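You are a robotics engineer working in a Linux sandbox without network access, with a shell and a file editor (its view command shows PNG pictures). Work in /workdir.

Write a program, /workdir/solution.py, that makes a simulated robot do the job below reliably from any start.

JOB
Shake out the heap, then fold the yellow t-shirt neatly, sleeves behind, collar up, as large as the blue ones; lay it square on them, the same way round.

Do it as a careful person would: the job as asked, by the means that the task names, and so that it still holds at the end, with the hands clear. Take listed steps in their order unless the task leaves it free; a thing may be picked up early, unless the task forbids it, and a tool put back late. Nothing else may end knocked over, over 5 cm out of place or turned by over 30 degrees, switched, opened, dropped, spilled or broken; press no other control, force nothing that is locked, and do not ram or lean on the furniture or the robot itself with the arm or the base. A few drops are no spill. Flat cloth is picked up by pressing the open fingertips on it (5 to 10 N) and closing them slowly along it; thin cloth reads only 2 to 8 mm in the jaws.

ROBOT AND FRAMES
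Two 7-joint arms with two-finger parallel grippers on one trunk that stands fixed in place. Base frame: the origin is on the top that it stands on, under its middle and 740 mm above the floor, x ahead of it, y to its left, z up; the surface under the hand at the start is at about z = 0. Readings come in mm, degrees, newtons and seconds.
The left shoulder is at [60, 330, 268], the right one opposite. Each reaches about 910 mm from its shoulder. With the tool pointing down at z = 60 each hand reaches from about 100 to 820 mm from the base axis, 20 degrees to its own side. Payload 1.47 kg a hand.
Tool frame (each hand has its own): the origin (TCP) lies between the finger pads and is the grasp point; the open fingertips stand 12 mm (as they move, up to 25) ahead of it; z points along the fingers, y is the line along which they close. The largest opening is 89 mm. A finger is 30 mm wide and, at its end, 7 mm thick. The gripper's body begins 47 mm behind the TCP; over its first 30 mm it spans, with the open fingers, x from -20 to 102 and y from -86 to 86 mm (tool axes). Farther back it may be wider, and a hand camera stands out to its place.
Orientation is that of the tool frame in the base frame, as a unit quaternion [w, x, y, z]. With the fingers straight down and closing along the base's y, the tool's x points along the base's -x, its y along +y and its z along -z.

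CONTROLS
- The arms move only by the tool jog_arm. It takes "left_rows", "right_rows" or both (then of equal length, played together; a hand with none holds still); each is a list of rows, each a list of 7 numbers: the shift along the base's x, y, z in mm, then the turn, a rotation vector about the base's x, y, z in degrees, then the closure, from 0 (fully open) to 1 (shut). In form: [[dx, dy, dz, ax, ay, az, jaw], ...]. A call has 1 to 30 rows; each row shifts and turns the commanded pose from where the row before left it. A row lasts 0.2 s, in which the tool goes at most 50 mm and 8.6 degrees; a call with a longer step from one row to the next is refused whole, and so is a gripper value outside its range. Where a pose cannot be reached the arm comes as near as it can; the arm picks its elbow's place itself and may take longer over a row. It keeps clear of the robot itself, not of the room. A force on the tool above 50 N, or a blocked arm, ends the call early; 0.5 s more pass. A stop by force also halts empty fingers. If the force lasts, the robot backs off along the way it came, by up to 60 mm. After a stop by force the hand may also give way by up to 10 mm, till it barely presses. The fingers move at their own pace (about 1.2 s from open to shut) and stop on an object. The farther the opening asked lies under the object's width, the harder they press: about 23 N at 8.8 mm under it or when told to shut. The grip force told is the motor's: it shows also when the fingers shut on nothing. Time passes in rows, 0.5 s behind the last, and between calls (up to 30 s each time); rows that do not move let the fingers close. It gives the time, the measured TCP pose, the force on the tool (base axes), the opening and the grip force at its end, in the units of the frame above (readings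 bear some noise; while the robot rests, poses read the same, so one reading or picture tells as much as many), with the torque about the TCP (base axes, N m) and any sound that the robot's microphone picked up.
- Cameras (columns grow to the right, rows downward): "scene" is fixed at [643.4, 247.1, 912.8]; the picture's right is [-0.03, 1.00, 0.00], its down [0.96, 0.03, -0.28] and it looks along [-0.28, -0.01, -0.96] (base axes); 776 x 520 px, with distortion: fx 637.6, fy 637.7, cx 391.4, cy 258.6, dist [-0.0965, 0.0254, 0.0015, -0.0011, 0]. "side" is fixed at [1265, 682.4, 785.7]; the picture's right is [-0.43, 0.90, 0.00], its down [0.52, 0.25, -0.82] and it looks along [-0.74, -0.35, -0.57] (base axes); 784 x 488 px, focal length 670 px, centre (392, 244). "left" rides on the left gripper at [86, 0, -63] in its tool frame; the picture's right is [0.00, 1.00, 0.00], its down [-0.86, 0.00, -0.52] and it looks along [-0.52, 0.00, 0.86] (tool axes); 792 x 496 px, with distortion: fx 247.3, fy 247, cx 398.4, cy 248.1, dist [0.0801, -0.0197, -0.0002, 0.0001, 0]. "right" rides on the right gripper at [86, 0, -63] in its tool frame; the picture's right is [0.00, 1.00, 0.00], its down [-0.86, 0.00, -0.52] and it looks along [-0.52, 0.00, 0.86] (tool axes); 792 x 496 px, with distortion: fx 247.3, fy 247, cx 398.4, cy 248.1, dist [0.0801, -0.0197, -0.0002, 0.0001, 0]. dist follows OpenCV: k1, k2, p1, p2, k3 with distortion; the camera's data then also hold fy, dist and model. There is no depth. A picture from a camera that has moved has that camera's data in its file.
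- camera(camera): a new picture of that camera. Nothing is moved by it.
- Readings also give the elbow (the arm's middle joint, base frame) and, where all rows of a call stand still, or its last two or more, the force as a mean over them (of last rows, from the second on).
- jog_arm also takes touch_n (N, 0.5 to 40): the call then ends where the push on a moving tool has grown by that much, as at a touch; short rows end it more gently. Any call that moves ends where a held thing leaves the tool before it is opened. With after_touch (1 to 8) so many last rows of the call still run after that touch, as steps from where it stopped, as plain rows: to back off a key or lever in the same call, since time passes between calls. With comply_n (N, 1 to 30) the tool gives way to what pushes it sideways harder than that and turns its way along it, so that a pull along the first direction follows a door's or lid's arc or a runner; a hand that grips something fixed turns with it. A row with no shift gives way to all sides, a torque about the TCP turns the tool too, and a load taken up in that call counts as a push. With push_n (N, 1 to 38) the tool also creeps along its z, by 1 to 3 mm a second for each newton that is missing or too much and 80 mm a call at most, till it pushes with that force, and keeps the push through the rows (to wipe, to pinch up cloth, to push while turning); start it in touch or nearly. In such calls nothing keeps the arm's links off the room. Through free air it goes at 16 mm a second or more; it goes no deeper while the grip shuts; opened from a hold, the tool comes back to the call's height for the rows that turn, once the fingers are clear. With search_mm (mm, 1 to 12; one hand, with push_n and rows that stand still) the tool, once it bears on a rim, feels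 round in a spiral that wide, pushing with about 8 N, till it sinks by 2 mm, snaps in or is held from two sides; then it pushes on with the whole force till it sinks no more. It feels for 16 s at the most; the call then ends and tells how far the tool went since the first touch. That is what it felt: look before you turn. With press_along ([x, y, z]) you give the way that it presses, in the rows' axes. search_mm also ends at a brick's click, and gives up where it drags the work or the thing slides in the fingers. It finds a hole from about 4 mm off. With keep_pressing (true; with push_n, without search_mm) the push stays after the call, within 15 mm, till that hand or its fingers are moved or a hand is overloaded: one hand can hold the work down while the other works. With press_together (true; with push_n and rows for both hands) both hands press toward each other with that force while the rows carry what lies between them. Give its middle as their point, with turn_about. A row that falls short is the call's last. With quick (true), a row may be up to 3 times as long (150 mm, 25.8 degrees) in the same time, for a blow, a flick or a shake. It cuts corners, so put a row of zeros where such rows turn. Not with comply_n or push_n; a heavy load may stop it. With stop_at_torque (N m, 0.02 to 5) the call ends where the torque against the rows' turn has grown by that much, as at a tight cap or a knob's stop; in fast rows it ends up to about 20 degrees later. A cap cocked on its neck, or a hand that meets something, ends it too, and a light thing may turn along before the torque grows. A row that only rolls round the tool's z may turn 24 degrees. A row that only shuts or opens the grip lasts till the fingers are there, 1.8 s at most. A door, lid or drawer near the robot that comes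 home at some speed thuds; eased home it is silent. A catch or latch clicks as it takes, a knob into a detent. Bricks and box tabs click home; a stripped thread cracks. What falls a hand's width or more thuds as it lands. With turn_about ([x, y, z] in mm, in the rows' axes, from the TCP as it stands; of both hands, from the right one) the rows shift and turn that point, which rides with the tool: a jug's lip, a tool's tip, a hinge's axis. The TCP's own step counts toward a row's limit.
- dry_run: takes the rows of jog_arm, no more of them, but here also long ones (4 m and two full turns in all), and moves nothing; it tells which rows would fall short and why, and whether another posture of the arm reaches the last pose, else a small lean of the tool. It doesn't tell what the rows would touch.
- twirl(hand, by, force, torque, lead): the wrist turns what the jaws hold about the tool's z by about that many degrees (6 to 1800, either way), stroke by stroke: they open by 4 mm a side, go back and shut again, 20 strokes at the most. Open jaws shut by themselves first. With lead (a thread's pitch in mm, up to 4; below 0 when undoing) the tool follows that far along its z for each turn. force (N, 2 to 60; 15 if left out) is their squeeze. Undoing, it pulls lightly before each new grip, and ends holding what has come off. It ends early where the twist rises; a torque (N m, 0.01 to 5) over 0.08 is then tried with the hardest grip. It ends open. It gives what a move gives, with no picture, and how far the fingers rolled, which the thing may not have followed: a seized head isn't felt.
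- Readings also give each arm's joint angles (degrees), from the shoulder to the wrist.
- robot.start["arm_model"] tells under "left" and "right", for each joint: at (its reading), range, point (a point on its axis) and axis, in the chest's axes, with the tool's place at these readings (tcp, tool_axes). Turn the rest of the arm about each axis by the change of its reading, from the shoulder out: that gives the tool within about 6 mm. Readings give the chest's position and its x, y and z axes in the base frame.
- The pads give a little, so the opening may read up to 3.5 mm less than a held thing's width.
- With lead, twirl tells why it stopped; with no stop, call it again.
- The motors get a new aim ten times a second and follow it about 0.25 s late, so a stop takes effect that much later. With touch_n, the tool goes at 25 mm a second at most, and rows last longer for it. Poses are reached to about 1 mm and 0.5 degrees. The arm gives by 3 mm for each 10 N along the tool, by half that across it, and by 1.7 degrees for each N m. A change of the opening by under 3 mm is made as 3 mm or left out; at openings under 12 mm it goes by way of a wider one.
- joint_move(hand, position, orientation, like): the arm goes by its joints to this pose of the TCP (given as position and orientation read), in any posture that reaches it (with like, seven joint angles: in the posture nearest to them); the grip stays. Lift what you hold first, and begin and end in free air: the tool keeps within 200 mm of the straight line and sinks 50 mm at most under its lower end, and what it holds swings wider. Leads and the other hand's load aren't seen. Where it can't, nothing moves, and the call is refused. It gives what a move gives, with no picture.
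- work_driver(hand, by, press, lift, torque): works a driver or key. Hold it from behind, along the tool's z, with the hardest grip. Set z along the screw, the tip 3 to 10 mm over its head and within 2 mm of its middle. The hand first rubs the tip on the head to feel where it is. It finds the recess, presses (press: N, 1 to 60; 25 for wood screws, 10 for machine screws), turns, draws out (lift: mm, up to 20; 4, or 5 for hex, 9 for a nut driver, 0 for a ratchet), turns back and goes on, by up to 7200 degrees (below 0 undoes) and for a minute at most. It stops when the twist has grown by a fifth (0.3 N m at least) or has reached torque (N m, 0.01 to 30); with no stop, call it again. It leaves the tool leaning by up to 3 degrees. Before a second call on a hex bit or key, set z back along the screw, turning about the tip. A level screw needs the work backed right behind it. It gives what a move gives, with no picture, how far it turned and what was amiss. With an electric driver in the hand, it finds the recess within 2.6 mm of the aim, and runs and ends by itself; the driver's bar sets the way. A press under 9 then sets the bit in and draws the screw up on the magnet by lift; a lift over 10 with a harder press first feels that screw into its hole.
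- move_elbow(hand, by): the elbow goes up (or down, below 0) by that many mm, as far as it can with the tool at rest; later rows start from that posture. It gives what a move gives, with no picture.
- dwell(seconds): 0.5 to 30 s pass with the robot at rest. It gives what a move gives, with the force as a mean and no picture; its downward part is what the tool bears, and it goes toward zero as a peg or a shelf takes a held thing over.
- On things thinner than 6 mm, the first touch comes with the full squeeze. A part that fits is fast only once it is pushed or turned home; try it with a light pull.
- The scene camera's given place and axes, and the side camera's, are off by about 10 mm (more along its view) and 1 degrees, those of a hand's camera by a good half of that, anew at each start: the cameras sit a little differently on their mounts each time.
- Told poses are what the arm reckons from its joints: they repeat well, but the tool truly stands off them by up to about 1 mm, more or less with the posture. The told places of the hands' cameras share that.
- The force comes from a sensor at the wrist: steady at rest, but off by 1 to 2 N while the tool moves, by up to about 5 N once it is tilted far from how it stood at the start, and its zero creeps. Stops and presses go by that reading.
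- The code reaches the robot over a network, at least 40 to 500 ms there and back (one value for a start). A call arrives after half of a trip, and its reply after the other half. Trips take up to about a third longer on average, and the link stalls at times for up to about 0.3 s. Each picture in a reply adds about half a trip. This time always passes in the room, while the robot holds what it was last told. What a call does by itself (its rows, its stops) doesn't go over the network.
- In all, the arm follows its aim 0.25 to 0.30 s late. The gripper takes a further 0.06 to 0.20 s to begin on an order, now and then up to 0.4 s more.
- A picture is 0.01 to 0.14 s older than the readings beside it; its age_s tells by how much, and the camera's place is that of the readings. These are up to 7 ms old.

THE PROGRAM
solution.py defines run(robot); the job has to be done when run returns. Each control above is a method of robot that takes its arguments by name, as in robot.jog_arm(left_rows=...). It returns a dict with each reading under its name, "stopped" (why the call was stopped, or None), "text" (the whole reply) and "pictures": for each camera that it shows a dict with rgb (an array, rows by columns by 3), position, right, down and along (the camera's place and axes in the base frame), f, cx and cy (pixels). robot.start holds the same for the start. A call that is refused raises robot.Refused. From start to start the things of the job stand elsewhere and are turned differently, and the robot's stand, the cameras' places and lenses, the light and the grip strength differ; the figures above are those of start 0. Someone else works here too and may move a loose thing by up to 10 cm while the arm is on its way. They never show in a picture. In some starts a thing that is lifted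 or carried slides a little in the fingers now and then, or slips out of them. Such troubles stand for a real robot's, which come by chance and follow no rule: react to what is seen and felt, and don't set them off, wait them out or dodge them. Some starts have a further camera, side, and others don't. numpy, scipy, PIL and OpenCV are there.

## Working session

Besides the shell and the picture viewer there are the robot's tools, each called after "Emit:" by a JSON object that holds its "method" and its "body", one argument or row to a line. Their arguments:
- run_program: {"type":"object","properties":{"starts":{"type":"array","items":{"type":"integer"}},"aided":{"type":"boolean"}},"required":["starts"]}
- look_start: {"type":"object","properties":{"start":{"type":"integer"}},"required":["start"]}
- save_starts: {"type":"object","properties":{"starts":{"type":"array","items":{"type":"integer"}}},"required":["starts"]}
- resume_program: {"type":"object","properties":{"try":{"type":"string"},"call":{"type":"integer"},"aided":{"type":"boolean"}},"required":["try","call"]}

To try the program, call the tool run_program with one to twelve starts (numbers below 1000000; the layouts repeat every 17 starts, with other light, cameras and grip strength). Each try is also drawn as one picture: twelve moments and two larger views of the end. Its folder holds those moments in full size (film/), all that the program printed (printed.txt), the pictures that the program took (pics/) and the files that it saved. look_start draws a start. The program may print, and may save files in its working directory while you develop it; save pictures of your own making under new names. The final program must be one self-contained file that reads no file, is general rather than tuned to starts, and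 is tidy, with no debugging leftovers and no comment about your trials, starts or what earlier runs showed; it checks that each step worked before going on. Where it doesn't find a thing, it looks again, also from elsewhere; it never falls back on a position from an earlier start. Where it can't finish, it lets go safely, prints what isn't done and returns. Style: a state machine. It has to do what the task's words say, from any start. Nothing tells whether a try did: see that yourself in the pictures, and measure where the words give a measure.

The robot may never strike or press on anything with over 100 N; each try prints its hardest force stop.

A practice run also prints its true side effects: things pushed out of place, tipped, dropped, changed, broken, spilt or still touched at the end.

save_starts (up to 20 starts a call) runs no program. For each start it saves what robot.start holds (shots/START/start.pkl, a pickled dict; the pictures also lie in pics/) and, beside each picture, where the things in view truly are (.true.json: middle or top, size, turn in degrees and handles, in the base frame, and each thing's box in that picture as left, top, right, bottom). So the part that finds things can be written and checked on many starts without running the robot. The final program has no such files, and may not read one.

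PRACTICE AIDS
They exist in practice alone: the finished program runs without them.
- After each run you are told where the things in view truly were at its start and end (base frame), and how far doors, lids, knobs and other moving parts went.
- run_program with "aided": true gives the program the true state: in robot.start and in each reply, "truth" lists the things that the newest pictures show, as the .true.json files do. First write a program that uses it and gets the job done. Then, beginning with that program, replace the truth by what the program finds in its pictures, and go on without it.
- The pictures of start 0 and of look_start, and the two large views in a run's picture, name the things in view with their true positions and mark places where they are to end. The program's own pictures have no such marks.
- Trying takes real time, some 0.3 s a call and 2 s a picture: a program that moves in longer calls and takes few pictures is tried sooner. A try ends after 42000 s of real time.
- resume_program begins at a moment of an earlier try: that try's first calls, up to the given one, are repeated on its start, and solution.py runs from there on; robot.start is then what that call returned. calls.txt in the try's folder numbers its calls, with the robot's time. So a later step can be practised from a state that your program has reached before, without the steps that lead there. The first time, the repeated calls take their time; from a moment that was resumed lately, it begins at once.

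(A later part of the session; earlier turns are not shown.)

```bash
cd /workdir; sed -n 1,20p dev/cloth.py; cat > dev/mock.py <<'E'
"""stand-in robot with the local cloth and drawn pictures"""
import sys; sys.path.insert(0,'/workdir/dev')
import acts,draw,gen,cloth,os
from lib import *
from mock0 import Kin,Refused
from spots import true_pile
def band():
    out=[]
    for front in(0,1):
        im=np.ones((500,560),'u1')
        for s in(1,-1): cv2.polylines(im,[(np.array(cloth.neckline(front))*[s,1]+[280,10]).round().astype('i4')],False,0,1)
        out.append(1-.25*(cv2.distanceTransform(im,cv2.DIST_L2,5)<14))
    return np.concatenate(out).astype('f4')
BAND=band()
class Mock(Kin):
    def __init__(s,i,seed=0,state='heap',slip=0.):
        super().__init__(i); s.rng=r=np.random.default_rng(seed+i); s.pile=s.room.pile=true_pile(i); s.slip=slip
        s.c=gen.Cloth(16.5,int(r.integers(20)),ell=r.uniform(11,15),mu=r.uniform(.4,.6),mug=.45,th=2.6,soft=.1); acts.heap(s.c,r)
        y=[t for t in s.truth if 'yellow' in t['name']]; at=np.array(y[0]['centre'])*[1,1,0]
        s.c.set(s.c.x[:,:3]-np.r_[s.c.x[:,:2].mean(0),0]+at); s.c.boxes([(s.pile.origin,np.array([s.pile.side,s.pile.up,UP]),[*(s.pile.size/2-12),29],12)])
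        s.err={k:(r.normal(size=3)*(6 if k=='scene' else 3.3),spin(r.normal(size=3)*np.radians(.6 if k=='scene' else .33))) for k in('scene',*HANDS)}
        s.held={}; s.lag={}; s.awake=False; s.sq={h:0. for h in HANDS}
    def tip(s,h): return [a[0] for a in s.arms[h].pose(s.q[h][None])]
    def reply(s,stopped=None):
        r=super().reply(stopped); r['truth']=[]
        for h in HANDS:
            p,R=s.tip(h); r[h+'_position']=(p-TIP*R[:,2]).tolist(); r[h+'_width']=max(s.w[h],3.5*(h in s.c.pins))
        return r
    def step(s,T):
        s.t+=T
        if not s.c.pins and s.c.speed<3 and not s.awake: return
        s.awake=False
        for _ in range(max(int(round(T/.05)),1)):
            for h in s.c.pins:
                p,R=s.tip(h); a=s.lag[h]; a[0]+=(p-a[0])*.38; a[1]+=(a[0]-a[1])*.38; a[2]=spin(.25*turn_between(a[2],R))@a[2]
                s.sq[h]+=(np.clip(1-s.w[h]/s.held[h],0,1)-s.sq[h])*.4
            s.c.advance(.05,{h:(s.lag[h][1],s.lag[h][2],s.sq[h]) for h in s.c.pins})
    def jog_arm(s,left_rows=None,right_rows=None,quick=False,push_n=None,touch_n=None,**k):
        rows={h:np.array(r) for h,r in(('left',left_rows),('right',right_rows)) if r is not None}; n=len(next(iter(rows.values())))
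        assert n<=30 and not(quick and push_n); cmd={h:s.tip(h) for h in rows}; stop=None
        def go(h):
            q,m=s.arms[h].follow(s.q[h][None],*cmd[h],4); s.q[h]=q[0]
            if m[0]>10: print('   MOCK miss',h,m)
        if push_n:
            for h in rows:
                p,R=cmd[h]; g=41.*(s.pile.outside(p)<0); z=s.c.layers(p)[0]; p[2]=g+max((z[0]-g)*.45 if len(z) else 0,3); go(h)
                s.c.grab(h,p.copy(),R,s.w[h]); s.held[h]=s.w[h]; s.lag[h]=[p.copy(),p.copy(),R]; s.sq[h]=0.
        for j in range(n):
            parts=4 if touch_n else 1
            for _ in range(parts):
                for h,r in rows.items():
                    assert norm(r[j,:3])<=50*(1+2*quick) and norm(r[j,3:6])<=8.6*(1+2*quick) and 0<=r[j,6]<=1,r[j]
                    p,R=cmd[h]; R2=spin(np.radians(r[j,3:6])/parts)@R; cmd[h]=[p+r[j,:3]/parts+TIP*(R2-R)[:,2],R2]; go(h); w=89*(1-r[j,6])
                    if h in s.c.pins and (w>s.w[h]+1 and w>20 or cmd[h][0][2]>60 and s.rng.random()<s.slip):
                        s.c.drop(h); s.awake=True
                        if w<5: stop='the held thing left the tool'
                    s.w[h]=w
                s.check('jog'); s.step(.1 if touch_n else .2)
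                if touch_n and len(s.c.pins)==2:
                    u=unit(cmd['left'][0]-cmd['right'][0])
                    if acts.tension(s.c,'right')@u-acts.tension(s.c,'left')@u>1.1: stop='touch'
                if stop: break
            if stop: break
        s.step(.5); return s.reply(stop)
    def joint_move(s,hand,position,orientation,like):
        assert not s.c.pins; r=super().joint_move(hand,position,orientation,like); s.c.settle(1.); s.c.speed=0; return r
    def camera(s,camera):
        p=dict(s.start['pictures'][camera]); p.pop('dist',None); p.pop('fy',None)
        if camera in HANDS:
            P,R=s.tip(camera); ax=CAMERA_AXES@R.T; p.update(position=P+R@CAMERA_PLACE,right=ax[0],down=ax[1],along=ax[2])
        v=View(p); eye=v.position+s.err[camera][0]; H,W=p['rgb'].shape[:2]; u,w=np.meshgrid(np.arange(W),np.arange(H))
        ray=(np.stack([(u-p['cx'])/p['f'],(w-p['cy'])/p['f'],1+0*u],-1)@v.axes@s.err[camera][1]).astype('f4'); ok=ray[...,2]<-.02
        hit=lambda z:eye+ray*((z-eye[2])/np.minimum(ray[...,2:],-.02)); g=hit(0.)
        im=np.where((ok&(s.room.on_table(g)>0))[...,None],[130,120,100],[110,110,110]).astype('f4'); zp=np.full((H,W),-1.)
        for z in(2,14,26,38):
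            q=hit(z); m=ok&(s.pile.outside(q)<0); zp[m]=z; im[m]=np.array([70,95,135])*(.8 if z<38 else 1)
        loc=s.pile.local(q)-[0,s.pile.size[1]/2-4]; im[m&(np.abs(norm(loc)-58)<7)]*=.8
        x=s.c.x[:,:3]; pr=eye[:2]+(x[:,:2]-eye[:2])*eye[2]/np.maximum(eye[2]-x[:,2:],20); o=pr.min(0)-10; size=min(int((pr.max(0)-o).max()/2)+10,700)
        z,a,b,_=draw.geometry(s.c,s.c.x,o,2.,size,eye,0.); n=np.abs(b[...,2])/(norm(b[...,:3])+1e-6)
        lum=(.55+.45*n)*cv2.remap(BAND,np.stack([a[...,0]+280,a[...,1]+10+500*(a[...,3]>1.5)],-1).astype('f4'),None,cv2.INTER_LINEAR)
        m=((g[...,:2]-o)/2).astype('f4'); zc=cv2.remap(z,m,None,cv2.INTER_NEAREST,borderValue=-1); lum=cv2.remap(lum.astype('f4'),m,None,cv2.INTER_LINEAR); m=ok&(zc>0)&(zc>zp-3)
        im[m]=lum[m][:,None]*[150,122,32]; p['rgb']=np.clip(im+s.rng.normal(size=im.shape),0,255).astype('u1'); s.t+=.2
        return dict(stopped=None,text='',pictures={camera:p},truth=[])
if __name__=='__main__':
    import hooks
    for a in sys.argv[1:]:
        i,seed=(list(map(int,a.split(':')))+[0])[:2]; d=f'/tmp/mock/{i}'; os.system(f'rm -rf {d}; mkdir -p {d}'); os.chdir(d); print('=== MOCK',a); t=time.time()
        m=Mock(i,seed,slip=float(os.environ.get('SLIP',0))); hooks.QUIET=True; hooks.run(m); loc=m.pile.local(m.c.x[:,:3].astype(float))
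        print('=== END',a,'extent',loc.min(0),loc.max(0),'sim %.0f s, real %.0f s'%(m.t,time.time()-t),flush=True)
E
cat > dev/hooks.py <<'E'
"""the program with logging and chart pictures"""
import sys; sys.path.insert(0,'/workdir/dev')
import lib,traceback
from lib import *
from aid import Logged,chart_picture
QUIET=False
class Watch(Job):
    def __init__(s,robot):
        super().__init__(robot); s.k=0; s.robot=robot; print('room',bearing(s.room.axes[0]).round(),round(s.room.end),round(s.room.wall))
    def save(s,tag,lines=(),marks=(),half=330,height=4,centre=None):
        c=Chart(s.outline.centre if centre is None else centre,half,s.views,s.room,height,step=1.5); im=chart_picture(c,s.outline,marks); n=len(im)-1
        px=lambda p:(n-c.index(p)[...,::-1]).round().astype('i4')
        for l in lines:
            if len(l)==4: cv2.polylines(im,[px(l)],True,(255,255,0),1)
            else:
                for p in px(l): cv2.circle(im,tuple(map(int,p)),1,(255,255,0),-1)
        s.k+=1; cv2.putText(im,f'{s.k} {tag}',(4,16),0,.55,(255,255,255),2); cv2.imwrite(f'c{s.k:02d}.jpg',im)
        pickle.dump((tag,s.outline.grid.origin,s.outline.grid.step,np.packbits(s.outline.mask),s.outline.mask.shape,getattr(s.robot,'yellow',None)),open('seen.pkl','ab'))
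    def truth(s):
        t=getattr(s.robot,'yellow',None)
        if not t: return ''
        if 'own_corners' not in t: return str(t)
        H1,H2,S1,S2=np.array(t['own_corners']); return 'TRUE open %s top %s cross %.0f'%(t['lies_open'],t['top_z'],np.cross(H1-H2,np.array(t['neck'])-H2)[2]/1000)
    def find_pile(s):
        r=super().find_pile(); p=s.room.pile; print('  PILE',p.origin,round(p.angle,1),p.size); return r
    def inspect(s):
        s.spread=None
        try: return super().inspect()
        finally:
            p=s.spread
            if p:
                print('  SEE %d area %.0f open %d flat %d face %d'%(s.k+1,s.outline.area,p.open,p.flat,p.face),np.array(getattr(p,'flaws',[]))*10,'contrast %.3f'%getattr(p,'contrast',0),p.frame and (p.frame.origin[:2].round().tolist(),round(p.frame.angle%360)),s.truth(),flush=True)
    def plan_shake(s):
        t=time.time(); r=grips,hold,spot,courses=super().plan_shake(); name=([k for k,v in HOLDS.items() if v is hold]+['one'])[0]
        print('  HOLD',name,{h[0]:g.middle[:2].round().tolist() for h,g in grips.items()},'spot',spot.origin[:2].round(),round(spot.angle),'top',round(list(courses.values())[0].positions[4,2]),'strain',[round(c.strain,1) for c in courses.values()],'%.0fs'%(time.time()-t),flush=True)
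        s.save(name+' face%d'%s.spread.face,[s.spread.frame.at(pattern())] if s.spread.frame else [],[(h[0],g.middle) for h,g in grips.items()]); return r
    def next_fold(s):
        before=dict(s.folds); r=super().next_fold(); print('  FOLDS',{k:round(v) for k,v in s.folds.items()},r.name,s.edges.round().tolist() if r is State.FOLD_SIDE else '',s.truth())
        for side in before: print('    profile',side,side_profile(s.outline,s.frame,side)[1][::3].astype(int))
        s.save(r.name,[s.frame.at(pattern(before))],[('e',p) for p in s.frame.at(s.edges*[s.side,1])] if r is State.FOLD_SIDE else [],height=6); return r
    def check_packet(s):
        r=super().check_packet(); p=s.room.pile; b=s.packet
        print('  PACKET at',p.local(b.origin),'turn %.1f'%wrap(b.angle-p.angle),'size',b.size,'want',s.size,'misfit %.0f'%s.carrier.misfit(b),{k:round(float(v),2) for k,v in packet_flaws(s.outline,s.views,b,s.size,s.room.ground(b.origin)+PACKET_HEIGHT).items()},'pile',p.origin[:2],round(p.angle,1),s.truth(),flush=True)
        s.save(r.name,[b.corners(),p.corners()],half=230,height=10); return r
    def plan_carry(s,packet):
        goal,plan=r=super().plan_carry(packet); print('  CARRY',{h[0]:c.positions[[1,-3],:2].round().tolist() for h,c in plan[1].items()},'to misfit %.0f'%s.carrier.misfit(goal)); return r
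def run(robot):
    try: Watch(robot if QUIET else Logged(robot)).run()
    except Exception: traceback.print_exc(file=sys.stdout)
E
cd dev; OMP_NUM_THREADS=1 timeout 550 python mock.py 0 2>&1 | cut -c1-220
```

```text
"""local two-layer t-shirt simulator (small-step PBD), mm and s"""
import sys; sys.path.insert(0,'/workdir/dev')
import numpy as np, cv2
from scipy.spatial import Delaunay
from jit import jit
EX=(1,0,0,0); EY=(0,1,0,0); EZ=(0,0,1,0); EW=(0,0,0,1); XY=(1,1,0,0); XYZ=(1,1,1,0)
nrm=lambda v:np.linalg.norm(v,axis=-1)
HEM,PIT,CUFF,TIP,SHO,HPS=[np.array(p,float) for p in((170,0),(170,268),(206,260),(262,340),(149,427),(54,473))]
def neckline(front,n=40):
    a=np.linspace(0,np.pi/2,n); return np.c_[54*np.cos(a),473-(58 if front else 13)*np.sin(a)]
def resample(P,h):
    P=np.array(P,float); s=np.r_[0,np.cumsum(nrm(np.diff(P,axis=0)))]; t=np.linspace(0,s[-1],max(int(round(s[-1]/h)),1)+1)
    return np.c_[np.interp(t,s,P[:,0]),np.interp(t,s,P[:,1])][:-1]
def outline(front,h):
    parts=[([(0,0),HEM],0),([HEM,PIT],1),([PIT,CUFF],1),([CUFF,TIP],0),([TIP,SHO],1),([SHO,HPS],1),(neckline(front),0)]
    P=[];S=[];last=0
    for p,seam in parts:
        r=resample(p,h); P+=list(r); S+=[seam or last]+[seam]*(len(r)-1); last=seam
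    P=np.array(P); S=np.array(S,bool); c=neckline(front)[-1:]*[0,1]
    return np.r_[P,c,P[:0:-1]*[-1,1]],np.r_[S,False,S[:0:-1]]
=== MOCK 0
room 46.0 1021 423
finding the pile of blue shirts
   MOCK clearance -12 jm
Traceback (most recent call last):
  File "/workdir/dev/hooks.py", line 48, in run
    try: Watch(robot if QUIET else Logged(robot)).run()
         ~~~~~~~~~~~~~~~~~~~~~~~~~~~~~~~~~~~~~~~~~~~~^^
  File "/tmp/all_src.py", line 1867, in run
    state = getattr(self, state.name.lower())()
  File "/workdir/dev/hooks.py", line 25, in find_pile
    r=super().find_pile(); p=s.room.pile; print('  PILE',p.origin,round(p.angle,1),p.size); return r
  File "/tmp/all_src.py", line 1935, in find_pile
    self.eyes.find_pile()
    ~~~~~~~~~~~~~~~~~~~^^
  File "/tmp/all_src.py", line 1667, in find_pile
    contrasts = np.array([find_collar(views, pile, (0, pile.size[1] / 2), PILE_HEIGHT)[0] for pile in facings])
                          ~~~~~~~~~~~^^^^^^^^^^^^^^^^^^^^^^^^^^^^^^^^^^^^^^^^^^^^^^^^^
  File "/tmp/all_src.py", line 879, in find_collar
    rings = [neck + [0, radius - 64] + shifts[:, None] + (radius + d) * normal for d in (-11, 0, 11)]
             ~~~~~^~~~~~~~~~~~~~~~~~
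TypeError: can only concatenate tuple (not "list") to tuple
=== END 0 extent [314.8  43. ] [609.3 250. ] sim 16 s, real 14 s
```

```bash
cd /workdir; cat > /tmp/e.py <<'E'
import sys; sys.path.insert(0,'/workdir/dev')
from ed import edit
edit('src/d_sight.py',("rings = [neck + [0, radius - 64] + shifts","rings = [np.add(neck, [0, radius - 64]) + shifts"))
edit('dev/mock0.py',("print('   MOCK clearance',round(c),what)","print('   MOCK clearance',round(c),what,{h:(round(s.room.gaps(s.arms[h].spheres(s.q[h][None])[0])[4:].min()),int(s.room.gaps(s.arms[h].spheres(s.q[h][None])[0])[4:].argmin()+4),round(s.pl.clearance(h,s.q[h][None])[0]),s.arms[h].pose(s.q[h][None])[0][0].round().tolist()) for h in HANDS})"))
E
python /tmp/e.py; cd dev; OMP_NUM_THREADS=1 timeout 550 python mock.py 0 2>&1 | cut -c1-220
```

```text
=== MOCK 0
room 46.0 1021 423
finding the pile of blue shirts
   MOCK clearance -12 jm {'left': (-12, 13, -12, [313.0, 442.0, 337.0]), 'right': (158, 4, 158, [390.0, 29.0, 308.0])}
  PILE [309.8  43.9   0. ] 124.0 [202.9 224. ]
seeing how the yellow shirt lies
  SEE 1 area 36772 open 0 flat 0 face 0 [] contrast 0.000 None 
shaking the shirt out
  HOLD one {'l': [715.0, 501.0]} spot [251. 523.] 312 top 548 strain [np.float64(0.0)] 2s
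seeing how the yellow shirt lies
  SEE 2 area 73008 open 0 flat 0 face 0 [] contrast 0.000 None 
shaking the shirt out
  HOLD HH {'l': [327.0, 236.0], 'r': [524.0, 177.0]} spot [254. 354.] 336 top 414 strain [np.float64(7.5), np.float64(0.7)] 6s
seeing how the yellow shirt lies
  SEE 3 area 83440 open 0 flat 0 face 0 [] contrast 0.000 None 
shaking the shirt out
  HOLD SS {'l': [636.0, 303.0], 'r': [226.0, 175.0]} spot [337. 440.] 324 top 410 strain [np.float64(4.3), np.float64(0.0)] 2s
seeing how the yellow shirt lies
  SEE 4 area 127024 open 0 flat 0 face 0 [64.9  0.3  3.1  1.3 23.9] contrast 0.000 ([627.0, 223.0], 143) 
shaking the shirt out
  HOLD HH {'l': [695.0, 353.0], 'r': [518.0, 120.0]} spot [254. 354.] 348 top 475 strain [np.float64(0.0), np.float64(0.1)] 2s
seeing how the yellow shirt lies
  CARRY {'l': [[263.0, 276.0], [213.0, 87.0]], 'r': [[439.0, 240.0], [315.0, -61.0]]} to misfit 0
  FOLDS {1: 104} FOLD_SIDE [[158.0, 46.0], [245.0, 334.0]] 
  SEE 6 area 154848 open 1 flat 1 face 1 [11.3 -1.1  9.3  8.   8.4] contrast 0.000 ([251.0, 356.0], 348) 
folding a side in
checking the folded sides
  FOLDS {1: 98, -1: 110} FOLD_SIDE [[163.0, 30.0], [212.0, 310.0]] 
    profile 1 [ 91  94  94  97  98  99 101 102 103 102 104 101 102  99  99  97  97  95]
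folding a side in
checking the folded sides
  FOLDS {1: 98, -1: 110} FOLD_SIDE [[147.0, 38.0]] 
    profile 1 [ 53 150 151 147 146 144 141 141 137 135 131 130 123 121 114 109 105  99]
    profile -1 [105 110 114 119 122 125 129 132 135 139 142 164 174 161 144 136 117 118]
folding a side in
checking the folded sides
  FOLDS {1: 98, -1: 110} FOLD_SIDE [[150.0, 38.0]] 
    profile 1 [ 31 150 151 150 147 147 142 143 139 137 133 130 123 123 115 111 106 101]
    profile -1 [102 107 112 116 119 122 125 130 132 136 140 160 172 160 145 132 116 116]
folding a side in
checking the folded sides
  FOLDS {1: 98, -1: 110} FOLD_SIDE [[146.0, 38.0]] 
    profile 1 [ 71 147 149 144 144 141 141 137 135 133 130 129 122 121 115 108 105 101]
    profile -1 [105 109 113 117 121 123 126 131 133 138 142 163 175 159 145 136 116 117]
folding a side in
checking the folded sides
  FOLDS {1: 98, -1: 110} SHAKE_OUT  
    profile 1 [ 67 145 148 144 146 140 142 139 137 134 130 129 124 119 114 109 107 100]
    profile -1 [106 110 113 116 121 123 127 130 134 136 139 163 171 160 145 136 116 118]
shaking the shirt out
  HOLD HH {'l': [306.0, 491.0], 'r': [262.0, 289.0]} spot [232. 375.] 348 top 475 strain [np.float64(1.9), np.float64(0.0)] 2s
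   MOCK clearance 1 jog {'left': (110, 12, 110, [237.0, 492.0, 94.0]), 'right': (114, 4, 114, [189.0, 266.0, 94.0])}
   MOCK clearance -12 jog {'left': (110, 11, 110, [237.0, 492.0, 115.0]), 'right': (116, 4, 116, [189.0, 266.0, 115.0])}
   MOCK clearance -17 jog {'left': (106, 11, 106, [237.0, 492.0, 125.0]), 'right': (116, 4, 116, [189.0, 266.0, 125.0])}
seeing how the yellow shirt lies
  SEE 12 area 140560 open 0 flat 0 face 0 [35.2 -1.4 15.1 20.5 16.4] contrast 0.000 ([219.0, 332.0], 350) 
shaking the shirt out
  HOLD AA {'l': [640.0, 393.0], 'r': [585.0, 127.0]} spot [337. 440.] 324 top 438 strain [np.float64(0.0), np.float64(0.0)] 2s
seeing how the yellow shirt lies
  SEE 13 area 136756 open 0 flat 0 face 0 [36.  -0.2 13.   2.8 18.5] contrast 0.000 ([668.0, 192.0], 142) 
shaking the shirt out
  HOLD HH {'l': [736.0, 322.0], 'r': [561.0, 97.0]} spot [254. 354.] 348 top 475 strain [np.float64(3.5), np.float64(0.0)] 2s
seeing how the yellow shirt lies
  CARRY {'l': [[251.0, 277.0], [213.0, 87.0]], 'r': [[426.0, 240.0], [315.0, -61.0]]} to misfit 0
  FOLDS {1: 104} FOLD_SIDE [[157.0, 30.0], [190.0, 334.0]] 
  SEE 15 area 155648 open 1 flat 1 face 1 [11.8 -0.  11.5  7.7  8. ] contrast 0.000 ([239.0, 357.0], 348) 
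folding a side in
checking the folded sides
  FOLDS {1: 103, -1: 105} FOLD_SIDE [[169.0, 54.0], [229.0, 334.0]] 
    profile 1 [105 102 105 103 103 106 106 107 106 105 106 101 101  98  96  91  90  88]
folding a side in
checking the folded sides
  FOLDS {1: 106, -1: 107} FOLD_HALF  
    profile 1 [ 98 102 102 106 103 107 111 114 114 112 113 115 117 115 108 106 102  94]
    profile -1 [100 106 107 107 109 108 108 108 106 107 107 107 109 106 108 106 105 105]
folding the shirt in half
checking the folded shirt
  the folded shirt is not neat: size
  PACKET at [175.9 203. ] turn 44.3 size [243.5 227.5] want [207.9 235. ] misfit 252 {'size': 1.88, 'sticking out': 0.72, 'corners': 0.48, 'collar': 0.25} pile [309.4  43.8] 124.2 
shaking the shirt out
  HOLD one {'r': [414.0, 211.0]} spot [-354.  -60.] 348 top 548 strain [np.float64(0.6)] 1s
seeing how the yellow shirt lies
  SEE 19 area 58708 open 0 flat 0 face 0 [] contrast 0.000 None 
shaking the shirt out
  HOLD one {'r': [-213.0, -210.0]} spot [-354.  -60.] 348 top 548 strain [np.float64(0.6)] 2s
seeing how the yellow shirt lies
  SEE 20 area 80652 open 0 flat 0 face 0 [] contrast 0.000 None 
shaking the shirt out
  HOLD AH {'l': [145.0, -130.0], 'r': [-306.0, -63.0]} spot [297. 312.] 312 top 410 strain [np.float64(4.6), np.float64(0.4)] 3s
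seeing how the yellow shirt lies
  SEE 21 area 88040 open 0 flat 0 face 0 [] contrast 0.000 None 
shaking the shirt out
  HOLD AA {'l': [492.0, 436.0], 'r': [509.0, 190.0]} spot [337. 483.] 324 top 438 strain [np.float64(0.6), np.float64(0.1)] 2s
seeing how the yellow shirt lies
  SEE 22 area 116540 open 0 flat 0 face 0 [] contrast 0.000 None 
shaking the shirt out
  HOLD HH {'l': [715.0, 410.0], 'r': [594.0, 201.0]} spot [254. 354.] 348 top 475 strain [np.float64(3.2), np.float64(0.0)] 2s
/tmp/all_src.py:1102: RuntimeWarning: invalid value encountered in power
  + 12 * np.average(1 - seen * steep ** 1.5, 1, weights + 1e-6) + 30 * (places[:, 2] < 175))
   MOCK miss left [25.5]
   MOCK miss left [50.8]
   MOCK miss left [50.5]
   MOCK miss left [82.6]
   MOCK miss left [173.6]
   MOCK miss left [350.4]
   MOCK miss left [546.8]
   MOCK miss left [452.]
   MOCK miss left [14.8]
   MOCK miss left [22.3]
   MOCK miss left [29.9]
   MOCK miss left [37.6]
   MOCK miss left [45.2]
   MOCK miss left [52.9]
   MOCK miss left [60.6]
   MOCK miss left [68.2]
   MOCK miss left [75.7]
   MOCK miss left [83.2]
   MOCK miss left [90.4]
   MOCK miss left [155.3]
   MOCK miss left [291.]
   MOCK miss left [376.4]
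   MOCK miss left [456.]
   MOCK miss left [276.1]
   MOCK miss left [689.8]
   MOCK clearance 1 jog {'left': (1, 25, 1, [404.0, 13.0, 18.0]), 'right': (186, 4, 186, [684.0, 120.0, 419.0])}
   MOCK miss left [898.7]
   MOCK miss left [328.9]
   MOCK miss left [446.9]
   MOCK miss left [768.9]
   MOCK clearance -9 jog {'left': (-9, 24, -9, [362.0, 48.0, 22.0]), 'right': (188, 4, 188, [707.0, 115.0, 439.0])}
   MOCK miss left [801.]
   MOCK miss left [249.2]
   MOCK miss left [487.8]
   MOCK miss left [489.4]
   MOCK miss left [416.2]
   MOCK miss left [429.7]
   MOCK miss left [429.7]
   MOCK clearance 5 jog {'left': (5, 25, 5, [401.0, 318.0, 74.0]), 'right': (151, 4, 151, [422.0, 175.0, 173.0])}
   MOCK miss left [439.2]
   MOCK clearance -39 jog {'left': (-39, 21, -39, [370.0, 334.0, 37.0]), 'right': (144, 23, 144, [379.0, 184.0, 132.0])}
   MOCK miss left [438.5]
   MOCK miss left [420.3]
   MOCK miss left [408.2]
   MOCK miss left [42.3]
   MOCK clearance -38 jog {'left': (-27, 18, -27, [357.0, 377.0, 24.0]), 'right': (47, 25, 47, [246.0, 213.0, 11.0])}
   MOCK miss left [80.3]
   MOCK miss left [110.]
   MOCK miss left [139.9]
   MOCK miss left [170.2]
   MOCK miss left [200.2]
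   MOCK miss left [230.1]
   MOCK miss left [260.1]
   MOCK miss left [290.2]
   MOCK miss left [320.5]
   MOCK miss left [351.]
   MOCK miss left [381.9]
   MOCK miss left [413.3]
   MOCK miss left [445.1]
   MOCK miss left [443.5]
   MOCK miss left [436.8]
   MOCK miss left [427.4]
   MOCK miss left [421.2]
seeing how the yellow shirt lies
  SEE 23 area 52400 open 0 flat 0 face 0 [] contrast 0.000 None 
shaking the shirt out
  HOLD one {'r': [285.0, 217.0]} spot [-354.  -60.] 348 top 548 strain [np.float64(0.4)] 2s
seeing how the yellow shirt lies
  SEE 24 area 62948 open 0 flat 0 face 0 [] contrast 0.000 None 
shaking the shirt out
  HOLD one {'r': [-312.0, -80.0]} spot [-354.  -60.] 348 top 548 strain [np.float64(0.4)] 2s
seeing how the yellow shirt lies
  SEE 25 area 64636 open 0 flat 0 face 0 [] contrast 0.000 None 
shaking the shirt out
  HOLD one {'r': [-322.0, -78.0]} spot [-354.  -60.] 348 top 548 strain [np.float64(0.7)] 2s
seeing how the yellow shirt lies
  SEE 26 area 64396 open 0 flat 0 face 0 [] contrast 0.000 None 
shaking the shirt out
  HOLD one {'r': [-313.0, -58.0]} spot [-354.  -60.] 348 top 548 strain [np.float64(0.0)] 4s
  there is no free way for the arms
seeing how the yellow shirt lies
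  there is no free way for the arms
seeing how the yellow shirt lies
  SEE 27 area 64184 open 0 flat 0 face 0 [] contrast 0.000 None 
shaking the shirt out
  HOLD HS {'l': [98.0, -118.0], 'r': [-307.0, -57.0]} spot [276. 333.] 312 top 410 strain [np.float64(1.4), np.float64(9.8)] 3s
seeing how the yellow shirt lies
  SEE 28 area 83288 open 0 flat 0 face 0 [] contrast 0.000 None 
shaking the shirt out
  HOLD AA {'l': [463.0, 436.0], 'r': [475.0, 207.0]} spot [253. 396.] 336 top 438 strain [np.float64(7.2), np.float64(0.3)] 2s
seeing how the yellow shirt lies
  SEE 29 area 133320 open 0 flat 0 face 0 [34.3 -0.2 17.2  9.5 20.4] contrast 0.000 ([639.0, 262.0], 164) 
shaking the shirt out
  HOLD HH {'l': [656.0, 405.0], 'r': [571.0, 165.0]} spot [232. 375.] 348 top 475 strain [np.float64(0.0), np.float64(0.1)] 2s
seeing how the yellow shirt lies
  SEE 30 area 154292 open 1 flat 1 face 1 [13.7 -1.  11.4  2.8  8.7] contrast 0.000 ([207.0, 368.0], 345) 
  the arms cannot make the fold where the shirt lies
shaking the shirt out
  HOLD HH {'l': [267.0, 500.0], 'r': [194.0, 227.0]} spot [254. 354.] 348 top 475 strain [np.float64(2.0), np.float64(0.1)] 3s
seeing how the yellow shirt lies
  CARRY {'l': [[263.0, 280.0], [213.0, 87.0]], 'r': [[439.0, 245.0], [315.0, -61.0]]} to misfit 0
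  FOLDS {1: 104} FOLD_SIDE [[164.0, 30.0], [209.0, 334.0]] 
  SEE 32 area 154524 open 1 flat 1 face 1 [10.6  5.3 10.8  2.9  8.6] contrast 0.001 ([251.0, 360.0], 349) 
folding a side in
checking the folded sides
  FOLDS {1: 104, -1: 104} FOLD_SIDE [[169.0, 30.0], [208.0, 334.0]] 
    profile 1 [ 95 101 104 106 109 108 112 109 109 108 105 105 102  98  95  92  88  83]
folding a side in
checking the folded sides
  FOLDS {1: 109, -1: 106} FOLD_HALF  
    profile 1 [103 107 107 108 106 110 111 111 112 110 110 113 119 119 110  97  93  89]
    profile -1 [109 112 108 112 108 107 106 107 104 106 103 105 104 106 105 105 102 104]
folding the shirt in half
checking the folded shirt
  the folded shirt is not neat: sticking out
  PACKET at [189.5 202.6] turn 43.0 size [233.1 227.5] want [207.9 235. ] misfit 248 {'size': 1.33, 'sticking out': 1.9, 'corners': 0.43, 'collar': 0.59} pile [309.5  43.6] 123.9 
shaking the shirt out
  HOLD one {'r': [244.0, 219.0]} spot [-354.  -60.] 348 top 548 strain [np.float64(8.0)] 2s
seeing how the yellow shirt lies
  SEE 36 area 81136 open 0 flat 0 face 0 [] contrast 0.000 None 
shaking the shirt out
  HOLD one {'r': [-318.0, -73.0]} spot [-354.  -60.] 348 top 548 strain [np.float64(0.8)] 2s
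seeing how the yellow shirt lies
  SEE 37 area 72276 open 0 flat 0 face 0 [] contrast 0.000 None 
shaking the shirt out
  HOLD AH {'l': [156.0, -97.0], 'r': [-318.0, -71.0]} spot [256. 269.] 324 top 410 strain [np.float64(0.1), np.float64(7.4)] 2s
   MOCK clearance 7 jog {'left': (70, 24, 70, [156.0, -97.0, 16.0]), 'right': (7, 14, 7, [-318.0, -71.0, 16.0])}
   MOCK clearance 2 jog {'left': (61, 24, 61, [156.0, -97.0, 8.0]), 'right': (2, 14, 2, [-318.0, -71.0, 3.0])}
   MOCK clearance 9 jog {'left': (57, 13, 57, [763.0, 185.0, 410.0]), 'right': (9, 9, 9, [492.0, -188.0, 410.0])}
   MOCK clearance 9 jog {'left': (57, 13, 57, [763.0, 185.0, 410.0]), 'right': (9, 9, 9, [492.0, -188.0, 410.0])}
   MOCK clearance 8 jog {'left': (57, 13, 57, [763.0, 185.0, 410.0]), 'right': (8, 9, 8, [492.0, -188.0, 410.0])}
seeing how the yellow shirt lies
  SEE 38 area 84752 open 0 flat 0 face 0 [] contrast 0.000 None 
shaking the shirt out
  HOLD AA {'l': [399.0, 437.0], 'r': [481.0, 199.0]} spot [317. 419.] 324 top 438 strain [np.float64(0.0), np.float64(0.0)] 2s
seeing how the yellow shirt lies
  SEE 39 area 157248 open 1 flat 1 face -1 [ 3.2 -0.9  8.3  2.1  7.1] contrast 0.120 ([664.0, 192.0], 147) 
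shaking the shirt out
  HOLD HH {'l': [725.0, 331.0], 'r': [562.0, 79.0]} spot [254. 354.] 348 top 475 strain [np.float64(0.4), np.float64(0.2)] 2s
seeing how the yellow shirt lies
  CARRY {'l': [[259.0, 277.0], [214.0, 87.0]], 'r': [[436.0, 247.0], [314.0, -61.0]]} to misfit 0
  FOLDS {1: 104} FOLD_SIDE [[162.0, 30.0], [212.0, 334.0]] 
  SEE 41 area 161212 open 1 flat 1 face 1 [10.8 -0.6  8.2  2.3  4.9] contrast 0.001 ([245.0, 357.0], 350) 
folding a side in
checking the folded sides
  FOLDS {1: 104} FOLD_SIDE [[147.0, 30.0]] 
    profile 1 [128 153 140 128 118 118 118 117 117 113 110 108 110 108 101  93  91  86]
folding a side in
Not done: the yellow shirt does not lie folded on the pile. Stopped while folding a side in: the shirt has been handled 36 times.
=== END 0 extent [ 24.5 -80. ] [544.9 414.5] sim 1563 s, real 417 s
```

```bash
cd /workdir; cat > dev/sheet.py <<'E'
import sys,glob,cv2,numpy as np
def sheet(files,cols=6,size=300,out='/tmp/m.jpg'):
    ims=[cv2.resize(cv2.imread(f),(size,size),interpolation=cv2.INTER_AREA) for f in files]
    while len(ims)%cols: ims.append(ims[0]*0)
    cv2.imwrite(out,np.vstack([np.hstack(ims[i:i+cols]) for i in range(0,len(ims),cols)]))
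if __name__=='__main__':
    sheet([f for p in sys.argv[3:] for f in sorted(glob.glob(p))],int(sys.argv[1]),int(sys.argv[2]))
E
python dev/sheet.py 6 290 '/tmp/mock/0/c0*' '/tmp/mock/0/c1[0-8]*' '/tmp/mock/0/c3[2-5]*' '/tmp/mock/0/c4[12]*'; cat /tmp/t1.log
```

```text
params 14486 3502
2081 3596 (1.5812, [0.9200000166893005, 0.9070000052452087, 0.8539999723434448])
4118 3679 (1.5888, [0.9049999713897705, 0.9139999747276306, 0.8569999933242798])
6222 3762 (1.5765, [0.921999990940094, 0.9129999876022339, 0.8550000190734863])
8433 3845 (1.5566, [0.9350000023841858, 0.9129999876022339, 0.8730000257492065])
10481 3872 (1.5574, [0.9309999942779541, 0.9070000052452087, 0.8610000014305115])
12537 3883 (1.5526, [0.9269999861717224, 0.9210000038146973, 0.8669999837875366])
14533 3894 (1.553, [0.9229999780654907, 0.9210000038146973, 0.871999979019165])
16486 3906 (1.5629, [0.9139999747276306, 0.9229999780654907, 0.8809999823570251])
```

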